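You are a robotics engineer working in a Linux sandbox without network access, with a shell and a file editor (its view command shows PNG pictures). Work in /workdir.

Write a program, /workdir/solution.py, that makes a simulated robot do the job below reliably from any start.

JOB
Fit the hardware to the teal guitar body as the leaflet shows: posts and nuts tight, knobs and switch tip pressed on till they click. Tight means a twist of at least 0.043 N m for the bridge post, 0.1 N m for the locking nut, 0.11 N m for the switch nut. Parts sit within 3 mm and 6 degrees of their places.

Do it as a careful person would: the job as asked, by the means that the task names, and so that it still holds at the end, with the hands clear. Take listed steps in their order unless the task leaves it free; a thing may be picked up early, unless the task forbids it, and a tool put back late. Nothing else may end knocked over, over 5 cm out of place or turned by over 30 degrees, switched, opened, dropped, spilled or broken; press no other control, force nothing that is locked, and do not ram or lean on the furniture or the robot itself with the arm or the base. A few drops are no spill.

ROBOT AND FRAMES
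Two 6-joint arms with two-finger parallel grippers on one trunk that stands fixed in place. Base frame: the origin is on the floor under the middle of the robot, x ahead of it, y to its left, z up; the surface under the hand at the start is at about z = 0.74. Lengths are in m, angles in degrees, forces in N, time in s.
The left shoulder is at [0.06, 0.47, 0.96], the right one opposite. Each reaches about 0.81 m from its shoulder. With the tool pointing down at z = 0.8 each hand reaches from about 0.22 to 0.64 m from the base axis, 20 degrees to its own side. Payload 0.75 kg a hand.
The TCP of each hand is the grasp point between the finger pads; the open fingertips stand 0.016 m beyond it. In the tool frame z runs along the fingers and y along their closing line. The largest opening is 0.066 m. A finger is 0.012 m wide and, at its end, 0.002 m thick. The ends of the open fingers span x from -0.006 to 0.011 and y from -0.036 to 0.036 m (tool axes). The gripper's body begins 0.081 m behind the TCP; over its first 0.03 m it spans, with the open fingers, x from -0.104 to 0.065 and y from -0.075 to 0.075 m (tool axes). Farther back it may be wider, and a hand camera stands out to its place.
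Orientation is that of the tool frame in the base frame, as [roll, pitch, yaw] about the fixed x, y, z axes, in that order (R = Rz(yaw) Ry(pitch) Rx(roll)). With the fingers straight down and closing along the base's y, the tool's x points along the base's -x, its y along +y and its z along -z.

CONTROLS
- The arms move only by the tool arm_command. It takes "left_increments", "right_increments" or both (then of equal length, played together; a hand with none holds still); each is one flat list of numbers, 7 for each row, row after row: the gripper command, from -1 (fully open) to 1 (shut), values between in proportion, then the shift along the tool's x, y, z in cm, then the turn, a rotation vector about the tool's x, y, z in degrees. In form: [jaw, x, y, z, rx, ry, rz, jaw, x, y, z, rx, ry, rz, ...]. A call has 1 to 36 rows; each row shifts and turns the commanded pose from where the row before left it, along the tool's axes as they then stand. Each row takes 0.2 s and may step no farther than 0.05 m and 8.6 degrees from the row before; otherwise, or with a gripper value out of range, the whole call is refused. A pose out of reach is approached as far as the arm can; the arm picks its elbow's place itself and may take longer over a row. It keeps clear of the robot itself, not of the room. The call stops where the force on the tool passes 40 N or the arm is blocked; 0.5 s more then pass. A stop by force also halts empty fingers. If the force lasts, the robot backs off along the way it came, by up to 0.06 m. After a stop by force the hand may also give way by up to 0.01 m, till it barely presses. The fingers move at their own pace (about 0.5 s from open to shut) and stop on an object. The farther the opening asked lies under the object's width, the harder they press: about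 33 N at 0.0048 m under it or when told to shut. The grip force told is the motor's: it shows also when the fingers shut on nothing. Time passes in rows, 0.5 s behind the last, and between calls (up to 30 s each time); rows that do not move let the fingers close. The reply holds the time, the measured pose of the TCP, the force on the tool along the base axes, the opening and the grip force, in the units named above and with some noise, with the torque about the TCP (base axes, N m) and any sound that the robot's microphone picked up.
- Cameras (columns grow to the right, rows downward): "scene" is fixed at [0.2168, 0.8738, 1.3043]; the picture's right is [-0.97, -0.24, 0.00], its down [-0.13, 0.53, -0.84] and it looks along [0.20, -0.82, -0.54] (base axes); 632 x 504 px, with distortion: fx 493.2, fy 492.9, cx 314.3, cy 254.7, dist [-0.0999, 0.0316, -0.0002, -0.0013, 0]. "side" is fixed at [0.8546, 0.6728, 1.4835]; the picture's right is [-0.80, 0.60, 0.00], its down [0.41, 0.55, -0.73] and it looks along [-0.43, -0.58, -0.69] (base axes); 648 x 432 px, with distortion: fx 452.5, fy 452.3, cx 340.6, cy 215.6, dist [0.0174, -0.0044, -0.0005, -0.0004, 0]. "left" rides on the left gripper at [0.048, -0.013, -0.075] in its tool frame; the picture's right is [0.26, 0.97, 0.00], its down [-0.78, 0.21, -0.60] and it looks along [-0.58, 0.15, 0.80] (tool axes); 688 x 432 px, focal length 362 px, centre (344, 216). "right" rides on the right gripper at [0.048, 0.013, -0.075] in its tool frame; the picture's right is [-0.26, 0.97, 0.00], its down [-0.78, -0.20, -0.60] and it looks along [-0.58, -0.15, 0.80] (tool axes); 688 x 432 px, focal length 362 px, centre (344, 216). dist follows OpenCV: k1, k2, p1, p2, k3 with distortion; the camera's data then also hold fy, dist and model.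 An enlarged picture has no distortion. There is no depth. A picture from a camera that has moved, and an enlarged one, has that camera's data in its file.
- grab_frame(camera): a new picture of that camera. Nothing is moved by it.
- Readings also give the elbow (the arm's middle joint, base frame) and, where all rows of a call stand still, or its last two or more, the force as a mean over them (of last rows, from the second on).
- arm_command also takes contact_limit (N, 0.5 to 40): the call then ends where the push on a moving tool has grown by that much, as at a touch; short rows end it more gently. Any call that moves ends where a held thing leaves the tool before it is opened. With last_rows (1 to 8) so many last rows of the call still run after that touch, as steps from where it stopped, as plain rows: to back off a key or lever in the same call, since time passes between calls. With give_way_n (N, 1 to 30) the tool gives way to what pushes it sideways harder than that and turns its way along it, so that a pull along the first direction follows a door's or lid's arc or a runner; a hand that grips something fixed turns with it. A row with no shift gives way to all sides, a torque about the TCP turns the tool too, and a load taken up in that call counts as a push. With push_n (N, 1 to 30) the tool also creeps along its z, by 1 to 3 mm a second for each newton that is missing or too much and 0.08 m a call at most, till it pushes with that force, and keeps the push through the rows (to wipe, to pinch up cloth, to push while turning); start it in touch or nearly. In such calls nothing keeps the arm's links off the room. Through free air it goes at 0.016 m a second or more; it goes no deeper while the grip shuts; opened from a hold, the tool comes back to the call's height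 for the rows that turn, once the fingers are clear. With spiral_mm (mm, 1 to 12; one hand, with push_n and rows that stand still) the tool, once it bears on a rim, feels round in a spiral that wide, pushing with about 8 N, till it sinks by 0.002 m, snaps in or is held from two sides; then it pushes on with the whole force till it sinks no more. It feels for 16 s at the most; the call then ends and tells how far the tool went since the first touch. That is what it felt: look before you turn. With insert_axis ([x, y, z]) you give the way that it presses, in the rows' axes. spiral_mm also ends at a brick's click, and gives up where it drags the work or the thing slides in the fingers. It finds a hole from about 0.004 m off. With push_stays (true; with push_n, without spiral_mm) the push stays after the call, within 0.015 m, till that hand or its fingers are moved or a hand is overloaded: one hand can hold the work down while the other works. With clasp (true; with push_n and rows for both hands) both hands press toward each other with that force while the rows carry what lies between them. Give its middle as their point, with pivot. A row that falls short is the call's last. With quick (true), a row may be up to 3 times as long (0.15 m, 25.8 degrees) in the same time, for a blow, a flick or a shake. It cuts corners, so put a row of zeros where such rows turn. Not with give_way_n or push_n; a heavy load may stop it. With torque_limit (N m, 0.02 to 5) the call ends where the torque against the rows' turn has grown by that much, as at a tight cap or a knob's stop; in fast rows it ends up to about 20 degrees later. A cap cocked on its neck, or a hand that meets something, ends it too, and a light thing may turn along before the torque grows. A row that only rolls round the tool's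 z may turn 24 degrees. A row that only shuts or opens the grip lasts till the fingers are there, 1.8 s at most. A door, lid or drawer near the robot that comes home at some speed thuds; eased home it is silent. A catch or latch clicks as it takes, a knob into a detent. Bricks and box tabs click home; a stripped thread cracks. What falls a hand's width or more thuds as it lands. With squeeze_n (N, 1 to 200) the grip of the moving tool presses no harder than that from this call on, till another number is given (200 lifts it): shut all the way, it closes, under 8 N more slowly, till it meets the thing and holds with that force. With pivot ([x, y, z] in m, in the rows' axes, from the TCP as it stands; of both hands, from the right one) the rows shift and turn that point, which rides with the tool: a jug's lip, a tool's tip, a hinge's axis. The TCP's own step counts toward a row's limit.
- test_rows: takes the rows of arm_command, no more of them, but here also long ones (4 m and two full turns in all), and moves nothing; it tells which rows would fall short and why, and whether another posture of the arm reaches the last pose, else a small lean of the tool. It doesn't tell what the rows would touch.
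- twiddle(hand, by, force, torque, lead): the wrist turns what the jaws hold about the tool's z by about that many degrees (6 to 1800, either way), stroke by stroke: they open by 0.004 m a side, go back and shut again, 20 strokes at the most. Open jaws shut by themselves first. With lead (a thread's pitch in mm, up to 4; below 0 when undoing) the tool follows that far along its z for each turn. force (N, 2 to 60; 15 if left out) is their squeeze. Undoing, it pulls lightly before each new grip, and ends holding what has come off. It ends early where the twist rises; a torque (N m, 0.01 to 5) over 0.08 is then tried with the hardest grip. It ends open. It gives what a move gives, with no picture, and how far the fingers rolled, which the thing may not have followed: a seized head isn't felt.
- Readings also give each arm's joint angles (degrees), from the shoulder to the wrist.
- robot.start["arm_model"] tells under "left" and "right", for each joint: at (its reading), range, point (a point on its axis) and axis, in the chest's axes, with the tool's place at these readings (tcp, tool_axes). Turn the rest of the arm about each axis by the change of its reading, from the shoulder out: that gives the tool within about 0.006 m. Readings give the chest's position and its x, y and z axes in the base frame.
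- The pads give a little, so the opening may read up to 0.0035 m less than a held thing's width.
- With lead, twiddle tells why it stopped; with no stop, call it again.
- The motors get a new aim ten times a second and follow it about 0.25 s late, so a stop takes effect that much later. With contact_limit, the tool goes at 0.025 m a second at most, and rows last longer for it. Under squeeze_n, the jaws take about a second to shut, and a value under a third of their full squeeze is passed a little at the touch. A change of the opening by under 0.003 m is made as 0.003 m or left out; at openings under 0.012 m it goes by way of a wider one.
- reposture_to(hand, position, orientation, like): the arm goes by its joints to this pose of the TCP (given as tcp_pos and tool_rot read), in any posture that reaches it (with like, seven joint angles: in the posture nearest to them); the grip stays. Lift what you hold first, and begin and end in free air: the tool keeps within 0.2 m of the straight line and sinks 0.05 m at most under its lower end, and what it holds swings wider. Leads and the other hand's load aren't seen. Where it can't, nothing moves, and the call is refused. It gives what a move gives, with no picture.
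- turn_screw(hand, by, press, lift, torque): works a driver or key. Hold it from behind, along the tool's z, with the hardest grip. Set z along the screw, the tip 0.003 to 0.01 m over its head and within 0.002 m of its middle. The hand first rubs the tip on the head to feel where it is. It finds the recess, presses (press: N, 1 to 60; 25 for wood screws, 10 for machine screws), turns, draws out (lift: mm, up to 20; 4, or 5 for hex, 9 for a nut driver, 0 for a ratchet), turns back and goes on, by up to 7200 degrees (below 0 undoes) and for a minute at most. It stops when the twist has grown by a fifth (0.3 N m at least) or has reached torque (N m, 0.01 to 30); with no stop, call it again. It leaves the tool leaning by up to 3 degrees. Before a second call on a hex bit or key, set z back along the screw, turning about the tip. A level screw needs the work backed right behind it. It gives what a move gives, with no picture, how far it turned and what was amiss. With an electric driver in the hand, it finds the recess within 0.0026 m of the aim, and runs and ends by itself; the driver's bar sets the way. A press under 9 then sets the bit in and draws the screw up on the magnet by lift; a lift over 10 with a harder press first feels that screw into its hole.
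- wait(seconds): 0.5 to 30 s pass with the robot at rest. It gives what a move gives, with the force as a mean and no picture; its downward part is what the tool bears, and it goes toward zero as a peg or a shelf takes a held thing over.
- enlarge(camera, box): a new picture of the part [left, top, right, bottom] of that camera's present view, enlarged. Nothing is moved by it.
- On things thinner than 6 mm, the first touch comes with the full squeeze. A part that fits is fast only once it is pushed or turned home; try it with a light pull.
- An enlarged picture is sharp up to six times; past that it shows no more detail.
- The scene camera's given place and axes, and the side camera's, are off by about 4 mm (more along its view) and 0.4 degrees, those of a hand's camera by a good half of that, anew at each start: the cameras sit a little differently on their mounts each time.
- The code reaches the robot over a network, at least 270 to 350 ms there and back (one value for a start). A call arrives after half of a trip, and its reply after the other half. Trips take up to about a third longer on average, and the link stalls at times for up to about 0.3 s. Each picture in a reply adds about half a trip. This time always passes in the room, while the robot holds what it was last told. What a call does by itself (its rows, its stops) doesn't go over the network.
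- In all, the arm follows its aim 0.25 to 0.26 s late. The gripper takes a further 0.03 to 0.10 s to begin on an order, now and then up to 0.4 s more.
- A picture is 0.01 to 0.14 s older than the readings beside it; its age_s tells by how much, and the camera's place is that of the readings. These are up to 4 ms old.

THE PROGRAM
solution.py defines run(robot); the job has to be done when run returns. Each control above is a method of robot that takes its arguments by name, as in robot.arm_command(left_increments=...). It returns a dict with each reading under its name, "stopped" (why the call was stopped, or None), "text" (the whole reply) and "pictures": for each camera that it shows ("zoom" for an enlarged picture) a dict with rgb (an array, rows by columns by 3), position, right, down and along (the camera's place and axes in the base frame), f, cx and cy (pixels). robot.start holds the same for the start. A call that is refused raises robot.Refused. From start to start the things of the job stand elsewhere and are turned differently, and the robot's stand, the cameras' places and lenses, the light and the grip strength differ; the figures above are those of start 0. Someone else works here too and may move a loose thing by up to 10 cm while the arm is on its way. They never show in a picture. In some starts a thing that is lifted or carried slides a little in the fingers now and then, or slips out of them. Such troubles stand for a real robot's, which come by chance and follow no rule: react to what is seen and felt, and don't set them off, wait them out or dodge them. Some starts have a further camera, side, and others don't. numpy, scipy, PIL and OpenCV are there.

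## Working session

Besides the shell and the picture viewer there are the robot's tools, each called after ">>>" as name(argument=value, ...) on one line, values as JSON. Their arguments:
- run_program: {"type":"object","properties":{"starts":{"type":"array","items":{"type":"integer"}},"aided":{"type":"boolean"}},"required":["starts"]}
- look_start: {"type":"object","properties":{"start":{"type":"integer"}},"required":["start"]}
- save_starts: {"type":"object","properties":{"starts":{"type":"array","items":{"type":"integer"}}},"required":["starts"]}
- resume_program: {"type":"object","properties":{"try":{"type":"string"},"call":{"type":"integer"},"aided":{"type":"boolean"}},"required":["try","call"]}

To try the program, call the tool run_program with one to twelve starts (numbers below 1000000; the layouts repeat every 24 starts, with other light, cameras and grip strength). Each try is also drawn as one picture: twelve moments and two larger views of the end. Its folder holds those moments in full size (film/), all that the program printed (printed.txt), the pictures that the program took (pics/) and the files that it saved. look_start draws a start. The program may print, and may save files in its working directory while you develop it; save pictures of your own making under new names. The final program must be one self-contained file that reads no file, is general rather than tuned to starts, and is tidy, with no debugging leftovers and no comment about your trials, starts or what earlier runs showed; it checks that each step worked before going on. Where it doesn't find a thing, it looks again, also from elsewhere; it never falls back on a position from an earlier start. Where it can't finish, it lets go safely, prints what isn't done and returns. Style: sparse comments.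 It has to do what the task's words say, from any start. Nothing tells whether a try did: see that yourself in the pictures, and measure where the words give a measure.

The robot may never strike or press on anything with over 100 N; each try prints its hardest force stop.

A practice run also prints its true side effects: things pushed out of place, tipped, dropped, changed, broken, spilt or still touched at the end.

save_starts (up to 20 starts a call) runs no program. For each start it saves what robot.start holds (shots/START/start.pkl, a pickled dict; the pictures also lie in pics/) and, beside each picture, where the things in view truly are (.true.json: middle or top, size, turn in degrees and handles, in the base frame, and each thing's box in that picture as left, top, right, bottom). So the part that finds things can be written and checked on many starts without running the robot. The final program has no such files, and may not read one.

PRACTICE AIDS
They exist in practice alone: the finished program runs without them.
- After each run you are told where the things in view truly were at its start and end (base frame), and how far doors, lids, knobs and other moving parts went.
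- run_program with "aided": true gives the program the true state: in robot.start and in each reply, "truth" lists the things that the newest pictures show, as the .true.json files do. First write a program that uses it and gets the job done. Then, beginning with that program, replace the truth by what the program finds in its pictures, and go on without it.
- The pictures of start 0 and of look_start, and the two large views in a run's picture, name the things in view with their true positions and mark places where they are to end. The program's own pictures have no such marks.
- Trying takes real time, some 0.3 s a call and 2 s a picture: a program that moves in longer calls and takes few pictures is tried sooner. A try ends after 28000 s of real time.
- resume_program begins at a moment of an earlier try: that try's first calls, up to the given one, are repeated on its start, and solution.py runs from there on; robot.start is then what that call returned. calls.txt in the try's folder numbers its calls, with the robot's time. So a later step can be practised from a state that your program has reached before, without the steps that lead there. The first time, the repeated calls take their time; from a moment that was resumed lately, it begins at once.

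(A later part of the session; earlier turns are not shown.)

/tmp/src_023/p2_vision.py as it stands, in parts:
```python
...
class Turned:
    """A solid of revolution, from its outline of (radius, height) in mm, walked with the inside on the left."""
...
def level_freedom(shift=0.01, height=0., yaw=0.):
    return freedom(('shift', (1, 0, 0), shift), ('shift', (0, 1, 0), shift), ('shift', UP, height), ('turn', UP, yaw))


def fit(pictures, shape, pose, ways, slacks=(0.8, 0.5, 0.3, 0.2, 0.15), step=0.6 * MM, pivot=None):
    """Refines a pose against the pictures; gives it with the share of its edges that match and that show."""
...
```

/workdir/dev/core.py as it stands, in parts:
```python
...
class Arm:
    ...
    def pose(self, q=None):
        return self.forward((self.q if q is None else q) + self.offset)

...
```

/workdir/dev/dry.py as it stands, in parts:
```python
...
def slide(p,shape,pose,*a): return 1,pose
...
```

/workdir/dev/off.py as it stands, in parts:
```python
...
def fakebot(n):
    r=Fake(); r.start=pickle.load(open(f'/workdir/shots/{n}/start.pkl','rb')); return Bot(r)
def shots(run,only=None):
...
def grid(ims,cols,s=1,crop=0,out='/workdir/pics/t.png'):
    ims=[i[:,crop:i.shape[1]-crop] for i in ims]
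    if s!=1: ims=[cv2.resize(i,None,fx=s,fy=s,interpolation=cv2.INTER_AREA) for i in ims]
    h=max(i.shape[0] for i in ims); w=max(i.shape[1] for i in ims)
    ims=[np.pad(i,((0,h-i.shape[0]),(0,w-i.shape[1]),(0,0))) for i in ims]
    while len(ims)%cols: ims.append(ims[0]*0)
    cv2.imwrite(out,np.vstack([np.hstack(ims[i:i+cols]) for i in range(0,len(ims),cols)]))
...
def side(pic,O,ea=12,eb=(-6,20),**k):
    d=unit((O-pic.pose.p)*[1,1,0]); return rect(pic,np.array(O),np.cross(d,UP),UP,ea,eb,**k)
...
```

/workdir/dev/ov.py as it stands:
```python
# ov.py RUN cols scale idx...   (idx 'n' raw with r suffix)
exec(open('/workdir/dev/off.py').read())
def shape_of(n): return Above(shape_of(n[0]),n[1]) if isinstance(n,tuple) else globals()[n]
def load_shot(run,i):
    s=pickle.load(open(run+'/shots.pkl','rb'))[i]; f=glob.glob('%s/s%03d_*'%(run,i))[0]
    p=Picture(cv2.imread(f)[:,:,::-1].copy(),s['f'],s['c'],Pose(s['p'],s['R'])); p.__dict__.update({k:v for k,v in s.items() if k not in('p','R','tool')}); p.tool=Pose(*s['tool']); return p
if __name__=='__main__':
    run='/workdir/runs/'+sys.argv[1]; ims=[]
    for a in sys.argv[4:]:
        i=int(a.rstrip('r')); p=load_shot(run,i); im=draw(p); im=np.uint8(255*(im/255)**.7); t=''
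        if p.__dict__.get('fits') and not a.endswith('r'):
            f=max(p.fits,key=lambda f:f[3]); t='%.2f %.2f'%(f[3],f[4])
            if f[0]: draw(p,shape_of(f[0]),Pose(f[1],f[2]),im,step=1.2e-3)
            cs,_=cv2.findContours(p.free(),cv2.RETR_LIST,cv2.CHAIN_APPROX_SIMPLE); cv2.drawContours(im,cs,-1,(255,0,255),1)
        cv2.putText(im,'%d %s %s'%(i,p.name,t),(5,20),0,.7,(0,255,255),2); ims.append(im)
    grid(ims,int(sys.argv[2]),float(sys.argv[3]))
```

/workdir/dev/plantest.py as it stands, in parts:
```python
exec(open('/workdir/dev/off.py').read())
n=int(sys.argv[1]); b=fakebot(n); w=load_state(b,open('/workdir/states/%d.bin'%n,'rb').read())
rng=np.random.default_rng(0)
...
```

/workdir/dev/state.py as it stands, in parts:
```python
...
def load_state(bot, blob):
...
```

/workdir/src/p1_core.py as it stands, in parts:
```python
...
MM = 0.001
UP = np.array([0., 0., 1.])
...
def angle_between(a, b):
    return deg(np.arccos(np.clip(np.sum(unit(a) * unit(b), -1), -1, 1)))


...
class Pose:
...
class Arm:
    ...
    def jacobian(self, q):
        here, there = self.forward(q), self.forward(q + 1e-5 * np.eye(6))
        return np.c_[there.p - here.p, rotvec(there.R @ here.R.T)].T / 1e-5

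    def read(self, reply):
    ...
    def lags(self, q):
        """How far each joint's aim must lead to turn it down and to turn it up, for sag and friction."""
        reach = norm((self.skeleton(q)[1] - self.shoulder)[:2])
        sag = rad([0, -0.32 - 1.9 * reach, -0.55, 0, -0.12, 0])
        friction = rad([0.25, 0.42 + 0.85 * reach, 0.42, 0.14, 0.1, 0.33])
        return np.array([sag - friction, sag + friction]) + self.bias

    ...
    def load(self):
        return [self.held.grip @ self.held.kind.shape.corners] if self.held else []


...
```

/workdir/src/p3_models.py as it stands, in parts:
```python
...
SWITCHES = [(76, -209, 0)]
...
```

```bash
cd /workdir; grep -v -e 'nudge' runs/024_start16/out.txt | cut -c1-220 | head -90
```

```text
[4 7s] ===== TIPS
[4 7s]   plan_take 0s (left, P[674.9 289.8 744.4] tilt 89.4 yaw -169.8, P[15.4  0.  14.2] tilt 127.5 yaw 180.0, 0.0094) switch tip
[5 16s]     travel 8s  left q[   5.   55.   63.   47.   49. -109.] open 14.8 sq 0
[6 16s]     spot 0s (P[674.1 290.5 744.3] tilt 89.4 yaw -169.3, 0.7147) s0 was P[674.9 289.8 744.4] tilt 89.4 yaw -169.8
[7 18s]     set_yaw 2s  miss [1.32 0.27 3.07] turn [-0.39 -0.03  0.01]
[10 22s]     home 4s  miss [1.95 1.28 0.62]
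[13 26s]     check_load 0s 0.7599 s1 grip [-5.47  0.26  4.57] axis [ 0.77 -0.   -0.64] q[   4.   56.   60.   46.   49. -107.] open 8.1 sq 24
[13 26s]   pick 19s  
[13 26s]   plan_place 0s Place(P[444.  216.  788.8] tilt 0.0 yaw 0.0) 
[14 36s]         travel 11s  left q[ 13.  29. 118.  89.  42.  46.] open 8.1 sq 24
[14 36s]       aim_by 11s [0. 0. 0.] s1
[15 36s]       check_load 0s 0.8202 s2 grip [-5.5   0.23  4.58] axis [ 0.77  0.   -0.64] q[ 13.  29. 118.  89.  42.  46.] open 8.1 sq 24
[16 38s]       set_yaw 2s  miss [-2.02  0.58 -1.62] turn [ 0.03  0.27 -0.22]
[18 41s]       home 3s  miss [ 0.42 -0.22 -0.09]
[19 43s]       sink 1s 0.002573 
[23 51s]         shot sunk 4 part at [443.98 215.54 790.39]
[23 51s]     put 25s [0. 0. 0.] 
[24 53s]     let_go 2s  
[26 56s]     spot 0s (P[444.7 215.5 788.9] tilt 0.0 yaw 105.0, 0.8186) s5 was P[444.  216.  788.8] tilt 0.0 yaw 105.0
[26 56s]   set_down 30s  
[26 56s]   plan_take 0s (left, P[444.7 215.5 788.9] tilt 0.0 yaw -30.0, P[ 3.3  0.  19.7] tilt 180.0 yaw 180.0, 0.0094) switch tip
[27 65s]     travel 9s  left q[32. 30. 89.  2. 61.  3.] open 23.3 sq 0
[28 65s]     spot 0s (P[445.5 215.7 788.9] tilt 0.0 yaw -30.0, 0.8307) s6 was P[444.7 215.5 788.9] tilt 0.0 yaw -30.0
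[29 67s]     set_yaw 2s  miss [-1.56  1.46 -0.26] turn [-0.13  0.14  0.21]
[35 76s]     home 9s  miss [ 0.58 -0.41  0.13]
[38 79s]     check_load 0s 0.6957 s7 grip [-1.27  0.37  1.67] axis [-0.  0. -1.] q[32. 30. 90.  2. 60.  3.] open 8.1 sq 24
[38 79s]   pick 23s  
[38 79s]   plan_place 0s Place(P[328.    0.  739.8] tilt 0.0 yaw 0.0) 
[39 86s]         travel 6s  left q[60. 52. 64.  2. 64.  0.] open 8.1 sq 24
[39 86s]       aim_by 6s [0. 0. 0.] s7
[40 86s]       check_load 0s 0.7176 s8 grip [-1.04  0.3   1.12] axis [ 0.01  0.   -1.  ] q[60. 52. 64.  2. 64.  0.] open 8.1 sq 24
[41 88s]       set_yaw 2s  miss [-0.16  2.75  1.01] turn [0.29 0.24 0.  ]
[43 90s]       home 3s  miss [ 0.37 -1.18  0.66]
[45 93s]       sink 2s 0.001421 
[45 93s]     put 14s [0. 0. 0.] 
[46 95s]     let_go 2s  
[48 98s]     spot 0s (P[327.4   2.  739.9] tilt 0.0 yaw -60.0, 0.8847) s9 was P[328.    0.  739.8] tilt 0.0 yaw -60.0
[48 98s]   set_down 19s  
[48 98s]   plan_take 0s (right, P[327.4   2.  739.9] tilt 0.0 yaw 60.0, P[-0.2  0.  20.1] tilt 165.0 yaw 180.0, 0.0094) switch tip
[49 104s]       travel 6s  left q[  5. -10.  95.  -0.  85.   0.] open 23.3 sq 0
[50 108s]     travel 10s  right q[63. 40. 82. -5. 40.  3.] open 23.3 sq 0
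[51 108s]     spot 0s (P[327.4   2.2 739.8] tilt 0.0 yaw 60.0, 0.8435) s10 was P[327.4   2.  739.9] tilt 0.0 yaw 60.0
[52 110s]     set_yaw 2s  miss [0.51 0.33 2.44] turn [ 0.22 -0.19 -0.25]
[61 123s]     home 12s  miss [0.43 0.64 0.28]
[64 126s]     check_load 0s 0.6338 s11 grip [ 0.99 -0.27  2.31] axis [-0.23 -0.   -0.97] q[62. 41. 82. -5. 42.  3.] open 8.1 sq 24
[64 126s]   pick 28s  
[64 126s]   plan_place 0s Place(P[ 563.4 -134.8  801.8] tilt 0.0 yaw -0.5) 
[65 131s]         travel 5s  right q[35. 50. 54. -6. 61.  7.] open 8.1 sq 24
[66 131s]       aim_by 5s [-1.23 -0.91  0.  ] s12
[67 131s]       check_load 0s 0.667 s13 grip [ 0.81 -0.31  2.3 ] axis [-0.21 -0.   -0.98] q[35. 50. 54. -6. 61.  7.] open 8.1 sq 24
[68 133s]       set_yaw 2s  miss [-0.45  0.94  3.18] turn [ 0.21 -0.24 -0.05]
[75 142s]       home 9s  miss [ 0.16  0.21 -0.5 ]
[80 149s]       sink 6s 0.004925 
[84 158s]         shot sunk 15 part at [ 563.38 -135.08  808.24]
[89 168s]       stir 9s True 
[90 169s]       sink 1s 0.003334 
[94 178s]         shot sunk 17 part at [ 563.16 -134.74  806.65]
[94 178s]     put 52s [-1.23 -0.91  0.  ] 
[103 189s]     press 11s False 
[107 199s]         shot pressed 19 part at [ 566.9  -132.98  805.48]
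[109 202s]     lift_off 3s  
[109 202s]   set_down TROUBLE the switch tip did not catch
[111 205s]   recover 4s  
[111 205s]   plan_place 0s Place(P[ 563.4 -134.8  801.8] tilt 0.0 yaw -0.5) 
[112 207s]         travel 2s  right q[36. 51. 52. -5. 63.  6.] open 8.1 sq 24
[113 207s]       aim_by 2s [-2.82 -1.45  0.  ] s20
[114 207s]       check_load 0s 0.2959 s21 grip [0.81 0.   2.3 ] axis [-0.21 -0.   -0.98] q[36. 51. 52. -5. 63.  6.] open 8.1 sq 24
[115 210s]       set_yaw 2s  miss [ 0.43  1.27 -0.83] turn [-0.1  -0.21  0.12]
[119 215s]       home 5s  miss [-0.02  0.42  0.29]
[122 219s]       sink 4s -0.001043 
[126 229s]         shot sunk 23 part at [ 558.97 -136.79  802.28]
[126 229s]     put 24s [-2.82 -1.45  0.  ] 
[133 238s]     press 9s False 
[137 248s]         shot pressed 25 part at [ 559.41 -135.12  798.36]
[139 251s]     lift_off 3s  
[139 251s]   set_down TROUBLE the switch tip did not catch
[141 255s]   recover 4s  
[141 255s]   plan_place 0s Place(P[ 563.4 -134.8  801.8] tilt 0.0 yaw -0.5) 
[142 257s]         travel 2s  right q[36. 51. 51. -5. 64.  6.] open 8.1 sq 24
[143 257s]       aim_by 2s [1.46 0.07 0.  ] s26
[144 257s]       check_load 0s 0.2496 s27 grip [ 0.81 -0.    2.3 ] axis [-0.21 -0.   -0.98] q[36. 51. 51. -5. 64.  6.] open 8.1 sq 24
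[145 259s]       set_yaw 2s  miss [0.47 1.12 1.71] turn [ 0.17 -0.17 -0.14]
[149 264s]       home 5s  miss [ 0.12 -0.41 -0.57]
[154 271s]       sink 7s 0.0002864 
[158 280s]         shot sunk 29 part at [ 564.11 -137.07  803.6 ]
[158 280s]     put 25s [1.46 0.07 0.  ] 
[165 289s]     press 8s False 
[167 292s]     lift_off 4s  
[167 292s]   set_down TROUBLE the switch tip did not catch
[169 296s]   recover 4s  
```

```bash
cd /workdir; grep -v -e 'nudge' runs/024_start7/out.txt | cut -c1-220 | awk 'NR<16 || /hunt|search|examine|confirm|TROUBLE/' | head -50
```

```text
[4 8s] ===== WASHERS
[4 8s]   plan_take 0s (left, P[482.8 311.3 759.8] tilt 180.0 yaw 164.6, P[ -3.3   0.  -14.7] tilt 0.0 yaw 0.0, 0.034) switch washer
[5 13s]     travel 6s  left q[20. 34. 93. -1. 54.  7.] open 48.1 sq 0
[6 13s]     spot 0s (P[482.8 311.4 759.7] tilt 180.0 yaw 164.8, 0.8079) s0 was P[482.8 311.3 759.8] tilt 180.0 yaw 164.6
[7 16s]     set_yaw 2s  miss [-0.92  0.9  -0.6 ] turn [-0.09  0.26  0.38]
[10 20s]     home 4s  miss [0.   0.04 0.69]
[13 25s]     check_load 0s 0.8612 s1 grip [-0.25  0.23 -2.86] axis [-0.01  0.    1.  ] q[20. 33. 93. -0. 54.  6.] open 31.9 sq 10
[13 25s]   pick 17s  
[13 25s]   plan_place 0s  
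[14 31s]     travel 7s  left q[20. 31. 91. -0. 58.  6.] open 31.9 sq 10
[21 42s]     sink 11s -0.0008402 
[22 43s]     let_go 1s  
[23 46s]   lay_down 21s  
[24 48s]       travel 2s  left q[  4.  24. 103.  26.  63. -17.] open 48.1 sq 0
[26 53s]       travel 5s  left q[  16.   38.   75.    5.   77. -106.] open 48.1 sq 0
[29 59s]     examine 14s  
[51 96s]       examine 15s  
[63 114s]       examine 19s  
[78 140s]       examine 26s  
[93 168s]       examine 27s  
[107 192s]       examine 25s  
[107 192s]     hunt 112s  
[200 363s]       examine 40s  
[216 390s]       examine 27s  
[230 413s]       examine 23s  
[250 466s]       examine 52s  
[253 477s]       examine 12s  
[253 477s]     hunt 155s  
[253 477s]   search TROUBLE the switch washer is nowhere to be seen
[263 503s]     examine 20s  
    search(world, part)
  File "solution.py", line 1392, in search
    hunt(world, [arm.look() for _ in visit(arm, around, 0.02, 4, (0.22, 0.3), world.obstacles(), stops=8)], X)
```

```bash
cd /workdir; export OMP_NUM_THREADS=1; python dev/ov.py 024_start16 3 0.75 12 13 14r 15r 16r 17r 18r 19r 20 21 22r 23r
```

```text
(no output)
```

View /workdir/pics/t.png

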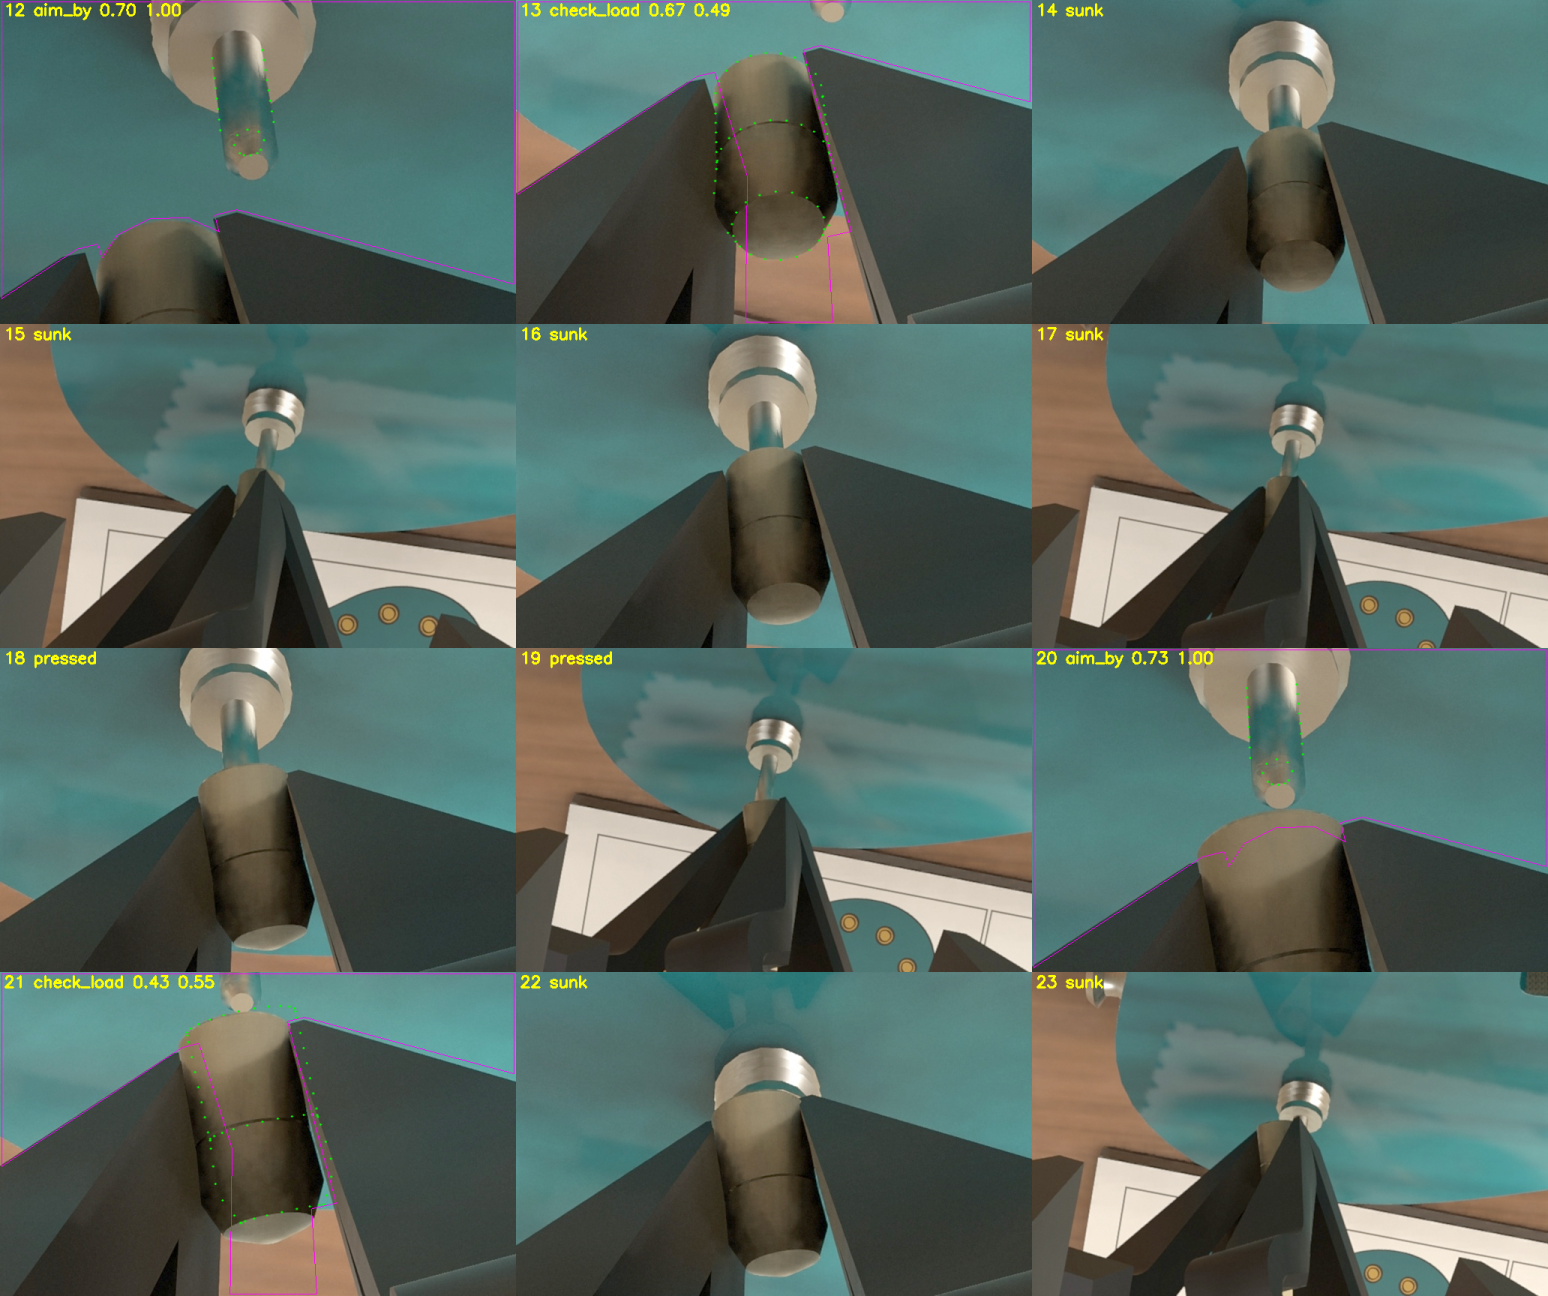

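```bash
cd /workdir; export OMP_NUM_THREADS=1; cat dev/off.py | sed -n 1,106p | cut -c1-220; python - <<'E'
import pickle,glob
for r in ('024_start16','024_start9','024_start18'):
    S=pickle.load(open('runs/%s/shots.pkl'%r,'rb')); print(r,[(i,s['name'][:4],s['side'][0]) for i,s in enumerate(S) if s['name'] in('aim_by','sunk','pressed')])
E
```

```text
import sys,pickle,glob,cv2,time,numpy as np
np.set_printoptions(precision=2,suppress=True,linewidth=200)
for f in sorted(glob.glob('/workdir/src/p*.py')): exec(compile(open(f).read(),f,'exec'))
class Fake: pass
def fakebot(n):
    r=Fake(); r.start=pickle.load(open(f'/workdir/shots/{n}/start.pkl','rb')); return Bot(r)
def shots(run,only=None):
    out=[]
    for i,s in enumerate(pickle.load(open(run+'/shots.pkl','rb'))):
        if only and not any(o in s['name'] for o in only): continue
        f=glob.glob('%s/s%03d_*'%(run,i))[0]
        p=Picture(cv2.imread(f)[:,:,::-1].copy(),s['f'],s['c'],Pose(s['p'],s['R'])); p.i=i
        p.__dict__.update({k:v for k,v in s.items() if k not in('p','R','tool')})
        if 'tool' in s:
            p.tool=Pose(*s['tool']); p.fingers=s.get('fingers') or [(p.pose.inv@p.tool)@c for c in finger_hulls(p.opening)]
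        out.append(p)
    return out
def draw(pic,shape=None,pose=None,im=None,col=(0,255,0),step=.6e-3,text=None):
    if im is None: im=np.ascontiguousarray(pic.rgb[:,:,::-1]).astype(np.uint8)
    if shape is not None:
        for u in outline_in(pic,shape,pose,step)[1]:
            if abs(u).max()<3000: cv2.circle(im,(int(u[0]*16),int(u[1]*16)),14,col,-1,cv2.LINE_AA,4)
    if text: cv2.putText(im,text,(125,20),0,.6,(0,255,255),2)
    return im
def grid(ims,cols,s=1,crop=0,out='/workdir/pics/t.png'):
    ims=[i[:,crop:i.shape[1]-crop] for i in ims]
    if s!=1: ims=[cv2.resize(i,None,fx=s,fy=s,interpolation=cv2.INTER_AREA) for i in ims]
    h=max(i.shape[0] for i in ims); w=max(i.shape[1] for i in ims)
    ims=[np.pad(i,((0,h-i.shape[0]),(0,w-i.shape[1]),(0,0))) for i in ims]
    while len(ims)%cols: ims.append(ims[0]*0)
    cv2.imwrite(out,np.vstack([np.hstack(ims[i:i+cols]) for i in range(0,len(ims),cols)]))
def rect(pic,O,a,b,ea,eb,k=16,step=2):
    xs=np.arange(-ea,ea,1/k); ys=np.arange(eb[1],eb[0],-1/k)
    P=O+xs[None,:,None]*a/1000+ys[:,None,None]*b/1000
    im=cv2.remap(pic.rgb[:,:,::-1],pic.project(P).astype(np.float32),None,cv2.INTER_LINEAR); g=im.copy()
    for x in range(-int(ea//step)*step,int(ea)+1,step):
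        u=int((x+ea)*k); cv2.line(g,(u,0),(u,len(ys)),(0,255,0) if x%(5*step) else (0,0,255)); cv2.putText(im,str(x),(u-5,10),0,.33,(255,255,0))
    for y in range(-int(-eb[0]//step)*step,int(eb[1])+1,step):
        v=int((eb[1]-y)*k); cv2.line(g,(0,v),(len(xs),v),(0,255,0) if y%(5*step) else (0,0,255)); cv2.putText(im,str(y),(0,v+3),0,.33,(255,255,0))
    im=cv2.addWeighted(im,.8,g,.2,0); cv2.putText(im,getattr(pic,'name',''),(30,len(ys)-5),0,.5,(0,255,255)); return im
def tri(pics,uvs):
    A=np.zeros((3,3));b=np.zeros(3)
    for p,uv in zip(pics,uvs):
        d=unit(p.ray(uv)); M=np.eye(3)-np.outer(d,d); A+=M;b+=M@p.pose.p
    return np.linalg.solve(A,b)
def side(pic,O,ea=12,eb=(-6,20),**k):
    d=unit((O-pic.pose.p)*[1,1,0]); return rect(pic,np.array(O),np.cross(d,UP),UP,ea,eb,**k)
def survey_of(run,n=None,only=['wide']):
    n=int(run.split('start')[-1]) if n is None else n
    b=fakebot(n%24); P=shots(run,only)
    for p in P: p.arm=b.left if p.side=='left' else b.right; p.arm.place_picture(p)
    return b,P
def calibrated(run):
    b,P=survey_of(run)
    for a,c in zip(b.arms,pickle.load(open(run+'/cal.pkl','rb'))[0]): a.offset,a.mount=c[:6],c[6:]
    for p in P: p.arm.place_picture(p)
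    return b,P
def mosaic(P,z,cell=.001,slant=45,**k):
    ch=Chart(z,cell,**k); A=np.array([np.where(ch.shown(p,slant)[...,None]>0,ch.warp(p,p.rgb),np.nan) for p in P],np.float16)
    import warnings; warnings.simplefilter('ignore')
    out=np.zeros(A.shape[1:],np.uint8)
    for i in range(0,len(out),50): out[i:i+50]=np.nan_to_num(np.nanmedian(A[:,i:i+50].astype(np.float32),0))
    return ch,out
def topview(ch,im,step=.05):
    im=np.ascontiguousarray(im[::-1,::-1,::-1]); H,W=im.shape[:2]
    for x in np.arange(.0,1,step):
        r=int(H-1-(x-ch.low[0])/ch.cell); cv2.line(im,(0,r),(12,r),(0,255,0)); cv2.putText(im,'%.2f'%x,(14,r+4),0,.4,(0,255,0))
    for y in np.arange(-.8,.8,step):
        c=int(W-1-(y-ch.low[1])/ch.cell); cv2.line(im,(c,0),(c,12),(0,255,0)); cv2.putText(im,'%.2f'%y,(c-14,24),0,.35,(0,255,0))
    return im
import json
def truth(n):
    T={}
    for f in glob.glob('/workdir/shots/%d/pics/*.true.json'%(n%24)):
        for t in json.load(open(f))['things']: T[t['name'],tuple(t['centre'])]=t
    return list(T.values())
def known(n):
    run='runs/013_start%d'%n; b,P=calibrated(run); c=pickle.load(open(run+'/cal.pkl','rb')); return b,P,Pose(*c[1]),Pose(*c[2])
def surveyed(run,only=None):
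    n=int(run.split('start')[-1]); b=fakebot(n%24); c=pickle.load(open(run+'/cal.pkl','rb'))
    for a,v in zip(b.arms,c[0]): a.offset,a.mount=v[:6],v[6:]
    P=shots(run,only)
    for p in P: p.arm=b.left if p.side=='left' else b.right; p.arm.place_picture(p)
    return b,P,Pose(*c[1]),Pose(*c[2]),c
def finely(run,use=None):
    b,P,G,M,c=surveyed(run); S=[];Q=[]
    for p in P:
        if p.name.startswith('mark') and int(p.name[4:])<17:
            k=int(p.name[4:]); t=int(k>=13); s=sighting(p,*(FIXTURES+MAT_MARKS)[k],(G,M)[t])
            if s: S.append((t,*s)); Q.append(p)
    (G,M),miss=calibrate_finely(b.arms,Q,S,(G,M),c[3]); print('miss',miss/MM,len(S))
    for p in P: p.arm.place_picture(p)
    return b,P,G,M,c,S,Q
def plan_view(P,pose,z,x=(-200,200),y=(-280,200),k=2,n=5):
    xs=np.arange(*x,1/k); ys=np.arange(y[1],y[0],-1/k); X=pose@(np.dstack([*np.meshgrid(xs,ys),np.full((len(ys),len(xs)),z)])*MM)
    A=[];W=[]
    for p in P:
        uv=p.project(X).astype(np.float32); ok=cv2.remap(p.free(),uv,None,cv2.INTER_NEAREST)>0
        if ok.any(): A.append(cv2.remap(p.rgb[:,:,::-1],uv,None,cv2.INTER_LINEAR)); W.append((ok*unit(p.pose.p-X)[...,2]).astype(np.float32))
    A=np.array(A); o=np.argsort(-np.array(W),0)[:n]
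    im=np.median(np.take_along_axis(A,o[...,None],0),0); im=np.uint8(np.clip(255*(im/255)**.6,0,255)).copy()
    for v in range(x[0],x[1],20): u=int((v-x[0])*k); cv2.line(im,(u,0),(u,8),(0,255,0)); cv2.putText(im,str(v),(u-12,20),0,.33,(0,255,0))
    for v in range(y[0],y[1],20): u=int((y[1]-v)*k); cv2.line(im,(0,u),(8,u),(0,255,0)); cv2.putText(im,str(v),(10,u+4),0,.33,(0,255,0))
    return im
KINDS={k.name:k for k in (POSTS,SPACERS,NUTS,KNOBS,TIPS,WASHERS,SWITCH_NUTS,TAILPIECES,BRIDGES,PICKUPS,RINGS,GUARDS)}
exec(open('/workdir/dev/state.py').read())
024_start16 [(3, 'sunk', 'l'), (4, 'sunk', 'r'), (12, 'aim_', 'r'), (14, 'sunk', 'r'), (15, 'sunk', 'l'), (16, 'sunk', 'r'), (17, 'sunk', 'l'), (18, 'pres', 'r'), (19, 'pres', 'l'), (20, 'aim_', 'r'), (22, 'sunk', 'r'), (23, 'sunk', 'l'), (24, 'pres', 'r'), (25, 'pres', 'l'), (26, 'aim_', 'r'), (28, 'sunk', 'r'), (29, 'sunk', 'l'), (30, 'aim_', 'r'), (32, 'aim_', 'r'), (34, 'aim_', 'r'), (36, 'aim_', 'r'), (38, 'aim_', 'r'), (40, 'aim_', 'r'), (42, 'aim_', 'r'), (44, 'aim_', 'r')]
024_start9 [(6, 'aim_', 'l'), (36, 'sunk', 'l'), (37, 'sunk', 'r'), (41, 'aim_', 'r'), (43, 'sunk', 'r'), (44, 'sunk', 'l'), (45, 'sunk', 'r'), (46, 'sunk', 'l'), (47, 'pres', 'r'), (48, 'pres', 'l'), (49, 'aim_', 'r'), (52, 'sunk', 'r'), (53, 'sunk', 'l')]
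024_start18 [(3, 'sunk', 'l'), (4, 'sunk', 'r'), (8, 'aim_', 'r'), (10, 'sunk', 'r'), (11, 'sunk', 'l'), (12, 'pres', 'r'), (13, 'pres', 'l'), (14, 'aim_', 'r'), (16, 'sunk', 'r'), (17, 'sunk', 'l'), (18, 'sunk', 'r'), (19, 'sunk', 'l'), (20, 'pres', 'r'), (21, 'pres', 'l'), (22, 'aim_', 'r'), (24, 'aim_', 'r'), (26, 'aim_', 'r'), (28, 'sunk', 'r'), (29, 'sunk', 'l'), (30, 'aim_', 'r'), (32, 'aim_', 'r'), (34, 'aim_', 'r'), (36, 'aim_', 'r'), (38, 'aim_', 'r'), (40, 'aim_', 'r'), (42, 'aim_', 'r')]
```

```bash
cd /workdir; export OMP_NUM_THREADS=1; cat > /tmp/a.py <<'E'
exec(open('/workdir/dev/ov.py').read().split("if __name__")[0])
ims=[]
BASE=Turned([(0, 0), (6, 0), (6, 4.4), (5, 5.5), (5, 7), (0,7)])
for n,idx in ((16,(12,20,15,19,25)),(9,(41,49,44,48)),(18,(8,14,11,13,17))):
    run='/workdir/runs/024_start%d'%n; w=load_state(fakebot(n),open('states/%d.bin'%n,'rb').read()); pose=w.body@Pose(np.array(SWITCHES[0])*MM)
    for i in idx:
        p=load_shot(run,i)
        f,m,s=fit([p],BASE,slide(p,BASE,pose,4*MM)[1],level_freedom(3*MM,.1*MM))
        print(n,i,(f.p-pose.p)/MM,m,s,angle_between(p.pose.p-pose.p,UP))
        im=side(p,f.p if m>.4 else pose.p,9,(-4,38),k=12); cv2.putText(im,'%d/%d'%(n,i),(100,30),0,.6,(0,255,255),2); ims.append(np.uint8(255*(im/255)**.7))
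grid(ims,7)
E
python /tmp/a.py
```

```text
16 12 [ 0.46 -0.22  0.  ] 0.7199244959960183 0.5536723163841808 29.45121734186486
16 20 [-1.08 -0.92  0.  ] 0.7138980601534947 0.43575418994413406 29.477553314538802
16 15 [ 0.42  0.21 -0.  ] 0.6507463257232672 1.0 52.31529236109505
16 19 [-0.56 -0.78  0.  ] 0.6267395971279747 1.0 52.84531547474379
16 25 [1.6  0.45 0.  ] 0.44455168723906174 1.0 53.905826023903124
9 41 [ 0.3   1.16 -0.  ] 0.7193708649679019 0.17543859649122806 49.260676158254824
9 49 [ 0.9   1.38 -0.  ] 0.7712569008027023 0.21052631578947367 49.92047827511204
9 44 [ 0.68  0.47 -0.  ] 0.7204796331109866 1.0 52.28580865058298
9 48 [ 1.    0.15 -0.  ] 0.7061523037664701 1.0 53.954304115539166
18 8 [ 0.37 -0.12  0.  ] 0.7487505077430114 0.8324324324324325 24.370258184666923
18 14 [ 0.62 -0.22  0.  ] 0.7646271534202003 0.8100558659217877 25.202650180194663
18 11 [ 1.49 -1.41  0.  ] 0.5828505407593518 1.0 53.42742520813621
18 13 [ 1.73 -1.34  0.  ] 0.48202724183519124 1.0 55.075677803136614
18 17 [ 1.74 -1.14  0.  ] 0.670963593888186 1.0 53.352522139190846
```

View /workdir/pics/t.png

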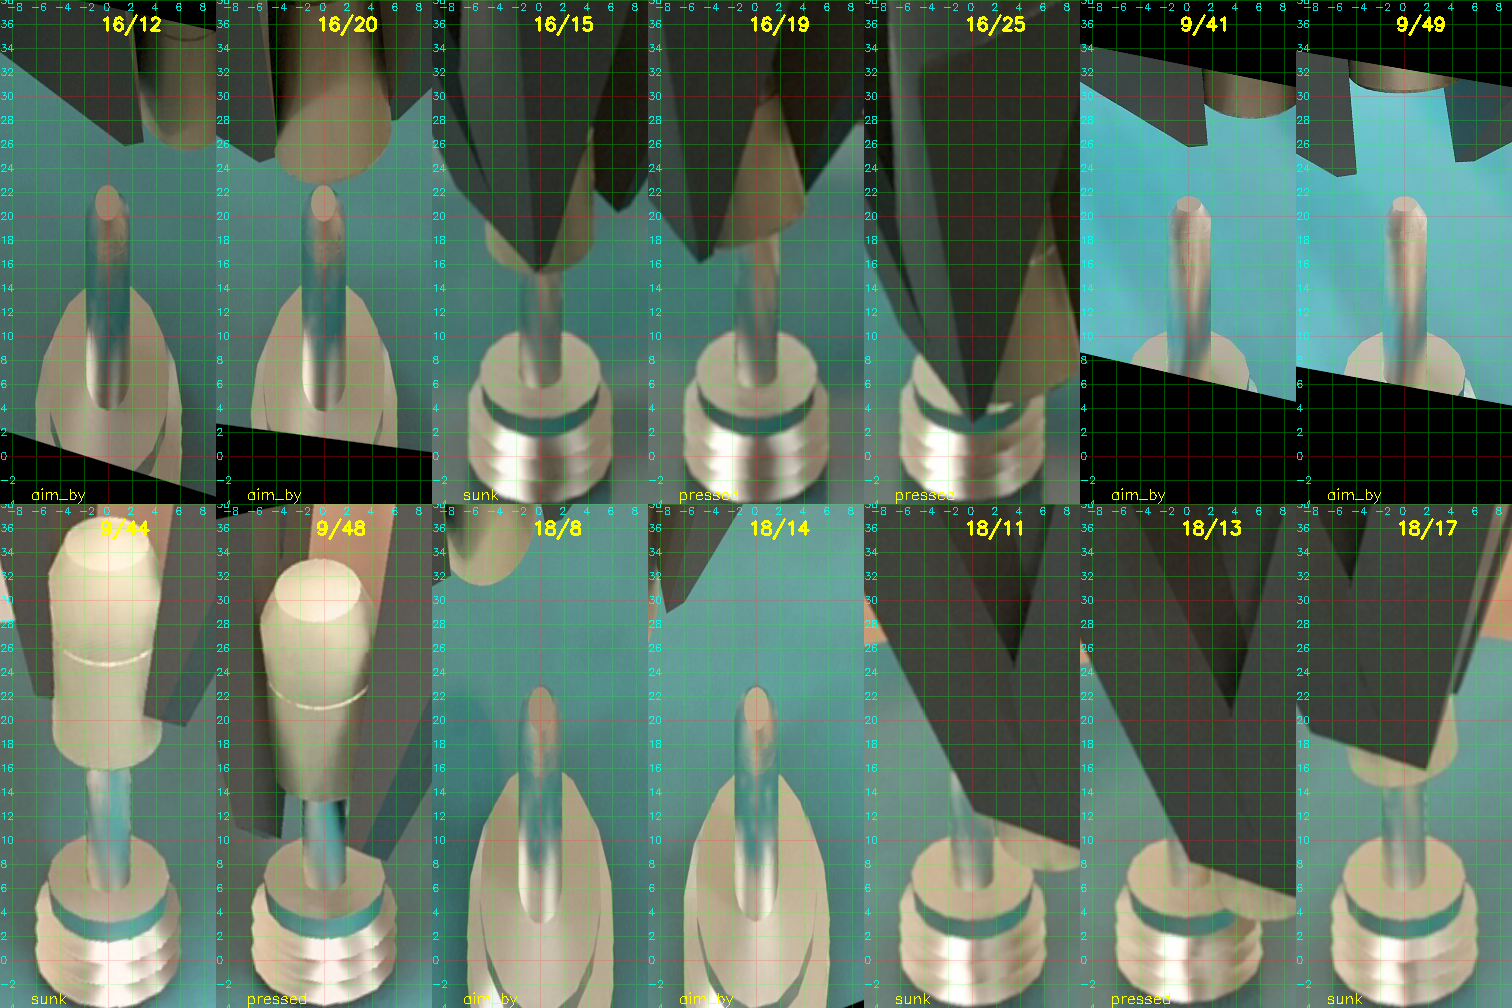

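```bash
cd /workdir; awk '/===== TIPS/{f=1} f' runs/024_start9/out.txt | cut -c1-200 | awk '/Place\(P\[ 56/{f=1} f' | head -70; python - <<'E'
import pickle,numpy as np
np.set_printoptions(precision=1,suppress=True,linewidth=200)
L=pickle.load(open('/workdir/runs/024_start9/log.pkl','rb'))
for l in L:
    if 205<=l['n']<=228 and 'right_tcp_pos' in l['r']: print(l['n'],l['name'],np.array(l['r']['right_tcp_pos'])*1000,l['r']['right_contact_force'],l['r']['right_opening'],l['r']['right_grip_force'])
E
```

```text
206 arm_command [566.9 -91.4 827.5] [-3.5, -3.8, 8.2] 0.008 32.3
207 arm_command [567.2 -91.4 827.5] [3.3, -0.1, 4.9] 0.008 32.9
208 arm_command [567.5 -90.5 825.3] [-4.7, -4.6, 10.3] 0.008 33.2
209 arm_command [567.3 -90.6 825.5] [-5.4, -3.9, 5.6] 0.008 33.2
211 arm_command [567.4 -90.6 825.5] [-5.8, -4.3, 5.0] 0.008 33.3
213 arm_command [567.5 -90.6 825.4] [-6.6, -5.2, 6.2] 0.008 33.2
214 arm_command [567.5 -90.6 825.4] [-3.3, -3.1, 7.1] 0.008 33.3
215 arm_command [567.5 -90.6 825.4] [-4.9, -4.2, 8.5] 0.008 33.0
216 arm_command [567.7 -90.6 825.2] [-5.6, -6.6, 11.1] 0.008 32.7
217 arm_command [567.8 -90.4 825. ] [-7.1, -7.6, 11.7] 0.008 33.0
218 arm_command [568.  -90.2 824.9] [-9.7, -10.1, 15.4] 0.008 32.9
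219 arm_command [568.1 -90.1 824.6] [-12.7, -11.5, 17.7] 0.008 32.9
220 arm_command [568.2 -89.8 824.2] [-15.0, -12.8, 18.6] 0.008 32.7
221 arm_command [568.3 -89.4 823. ] [-15.5, -12.1, 20.6] 0.008 33.1
222 arm_command [568.4 -88.8 822.5] [-17.3, -13.2, 21.6] 0.008 33.0
223 arm_command [568.8 -87.4 820.2] [-15.7, -12.4, 20.3] 0.0078 33.2
224 arm_command [568.9 -86.9 819.3] [-13.2, -11.5, 20.3] 0.0078 33.2
225 reposture_to [568.6 -87.  819.5] [-0.8, -0.2, 2.6] 0.0078 33.3
227 arm_command [568.4 -87.  819.8] [0.3, 0.7, 0.7] 0.0078 33.4
```

```bash
cd /workdir; export OMP_NUM_THREADS=1; python dev/ov.py 024_start9 3 0.75 41 42 43r 44r 45r 46r 47r 48r 50
```

```text
(no output)
```

View /workdir/pics/t.png

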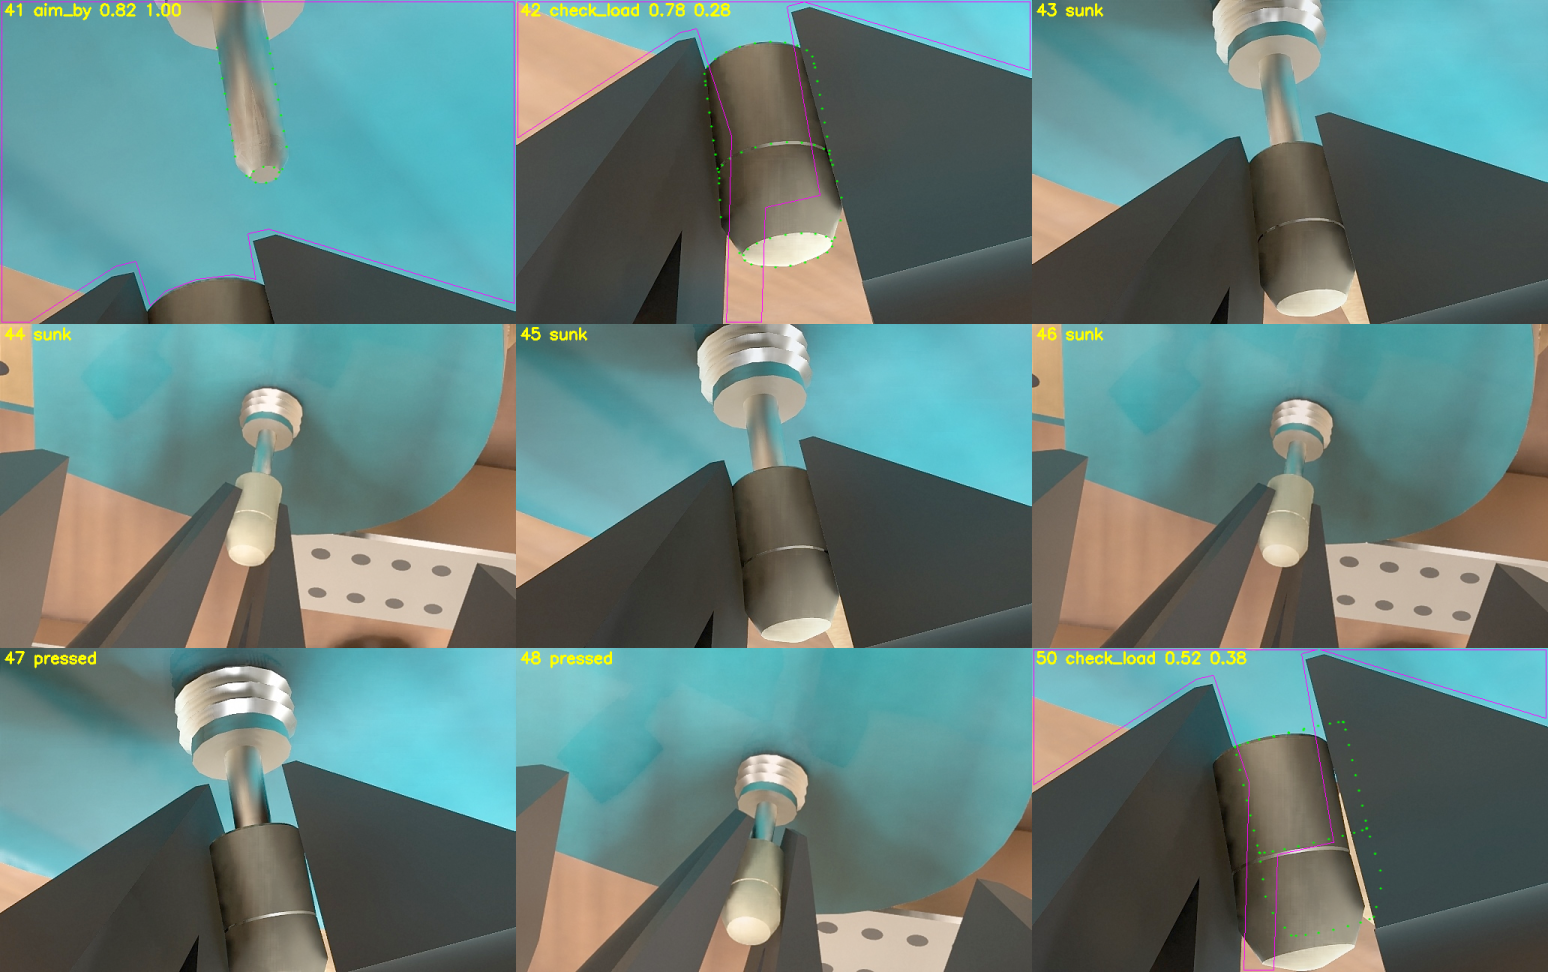

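```bash
cd /workdir; export OMP_NUM_THREADS=1; cat > /tmp/b.py <<'E'
exec(open('/workdir/dev/off.py').read())
for n in (16,9,18,4,7):
  b=fakebot(n); L=pickle.load(open('runs/024_start%d/log.pkl'%n,'rb'))
  for k,arm in enumerate(b.arms):
    D=[];T=[];G=[]
    for l in L:
        r=l['r']
        if l['name']=='arm_command' and arm.side+'_increments' in l['kw'] and not r['stopped']:
            q=l['qs'][k]; W=np.r_[r[arm.side+'_contact_force'],r[arm.side+'_torque']]
            D.append(l['aims'][k]-q); T.append(-arm.jacobian(q).T@W); G.append(arm.lags(q).mean(0))
    if len(D)<30: continue
    D,T,G=map(np.array,(D,T,G)); D=D-G
    out=[]
    for j in range(6):
        A=np.c_[D[:,j],np.ones(len(D))]; x=np.linalg.lstsq(A,T[:,j],rcond=None)[0]; res=T[:,j]-A@x
        out.append('K%.1f off%.2f res%.3f/%.2f'%(x[0],x[1],res.std(),T[:,j].std()))
    print(n,arm.side,len(D),' | '.join(out))
E
python /tmp/b.py
```

```text
16 left 46 K34.0 off0.08 res0.426/0.45 | K27.0 off0.13 res0.976/1.02 | K66.0 off-0.02 res0.981/1.24 | K3.8 off-0.05 res0.146/0.15 | K16.7 off-0.21 res0.904/0.91 | K5.9 off0.00 res0.035/0.05
16 right 214 K29.6 off-0.03 res0.329/0.35 | K102.2 off0.45 res1.719/2.17 | K109.2 off-0.14 res0.815/1.32 | K-0.4 off0.01 res0.113/0.11 | K8.3 off0.01 res0.844/0.85 | K5.1 off-0.01 res0.031/0.04
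9 left 139 K3.9 off-0.05 res0.385/0.39 | K1.2 off0.12 res1.035/1.04 | K49.9 off0.21 res1.308/1.45 | K-0.3 off-0.00 res0.133/0.13 | K17.5 off0.24 res1.114/1.12 | K0.1 off-0.01 res0.059/0.06
9 right 49 K1.5 off0.17 res0.591/0.59 | K39.1 off1.65 res3.256/3.48 | K34.9 off0.43 res0.988/1.15 | K0.4 off-0.14 res0.252/0.25 | K42.8 off-0.18 res0.797/0.97 | K0.2 off-0.02 res0.036/0.04
18 left 30 K1.1 off-0.06 res0.330/0.33 | K29.1 off0.43 res0.711/0.90 | K-10.1 off0.28 res1.081/1.11 | K-4.1 off0.07 res0.181/0.19 | K27.2 off0.10 res0.772/0.90 | K0.8 off0.01 res0.025/0.03
18 right 175 K18.7 off-0.08 res0.465/0.50 | K84.2 off-0.02 res1.508/1.90 | K80.6 off0.08 res1.010/1.34 | K4.3 off-0.02 res0.173/0.17 | K17.4 off-0.19 res0.782/0.79 | K1.6 off-0.00 res0.037/0.04
4 right 146 K23.7 off0.13 res0.321/0.34 | K48.8 off0.07 res1.226/1.34 | K99.7 off-0.38 res0.951/1.29 | K5.9 off0.03 res0.151/0.15 | K43.7 off0.01 res0.809/0.86 | K5.0 off-0.00 res0.054/0.06
7 left 102 K8.9 off-0.01 res0.317/0.32 | K-2.8 off-0.19 res0.485/0.49 | K91.0 off0.13 res0.888/1.27 | K-0.6 off-0.01 res0.117/0.12 | K-33.1 off0.07 res0.933/0.95 | K5.3 off-0.00 res0.029/0.04
7 right 32 K35.1 off-0.06 res0.316/0.34 | K-2.5 off-0.38 res0.530/0.56 | K10.8 off-0.10 res1.401/1.50 | K2.0 off0.02 res0.109/0.11 | K18.2 off-0.16 res1.108/1.13 | K5.7 off-0.01 res0.025/0.05
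```

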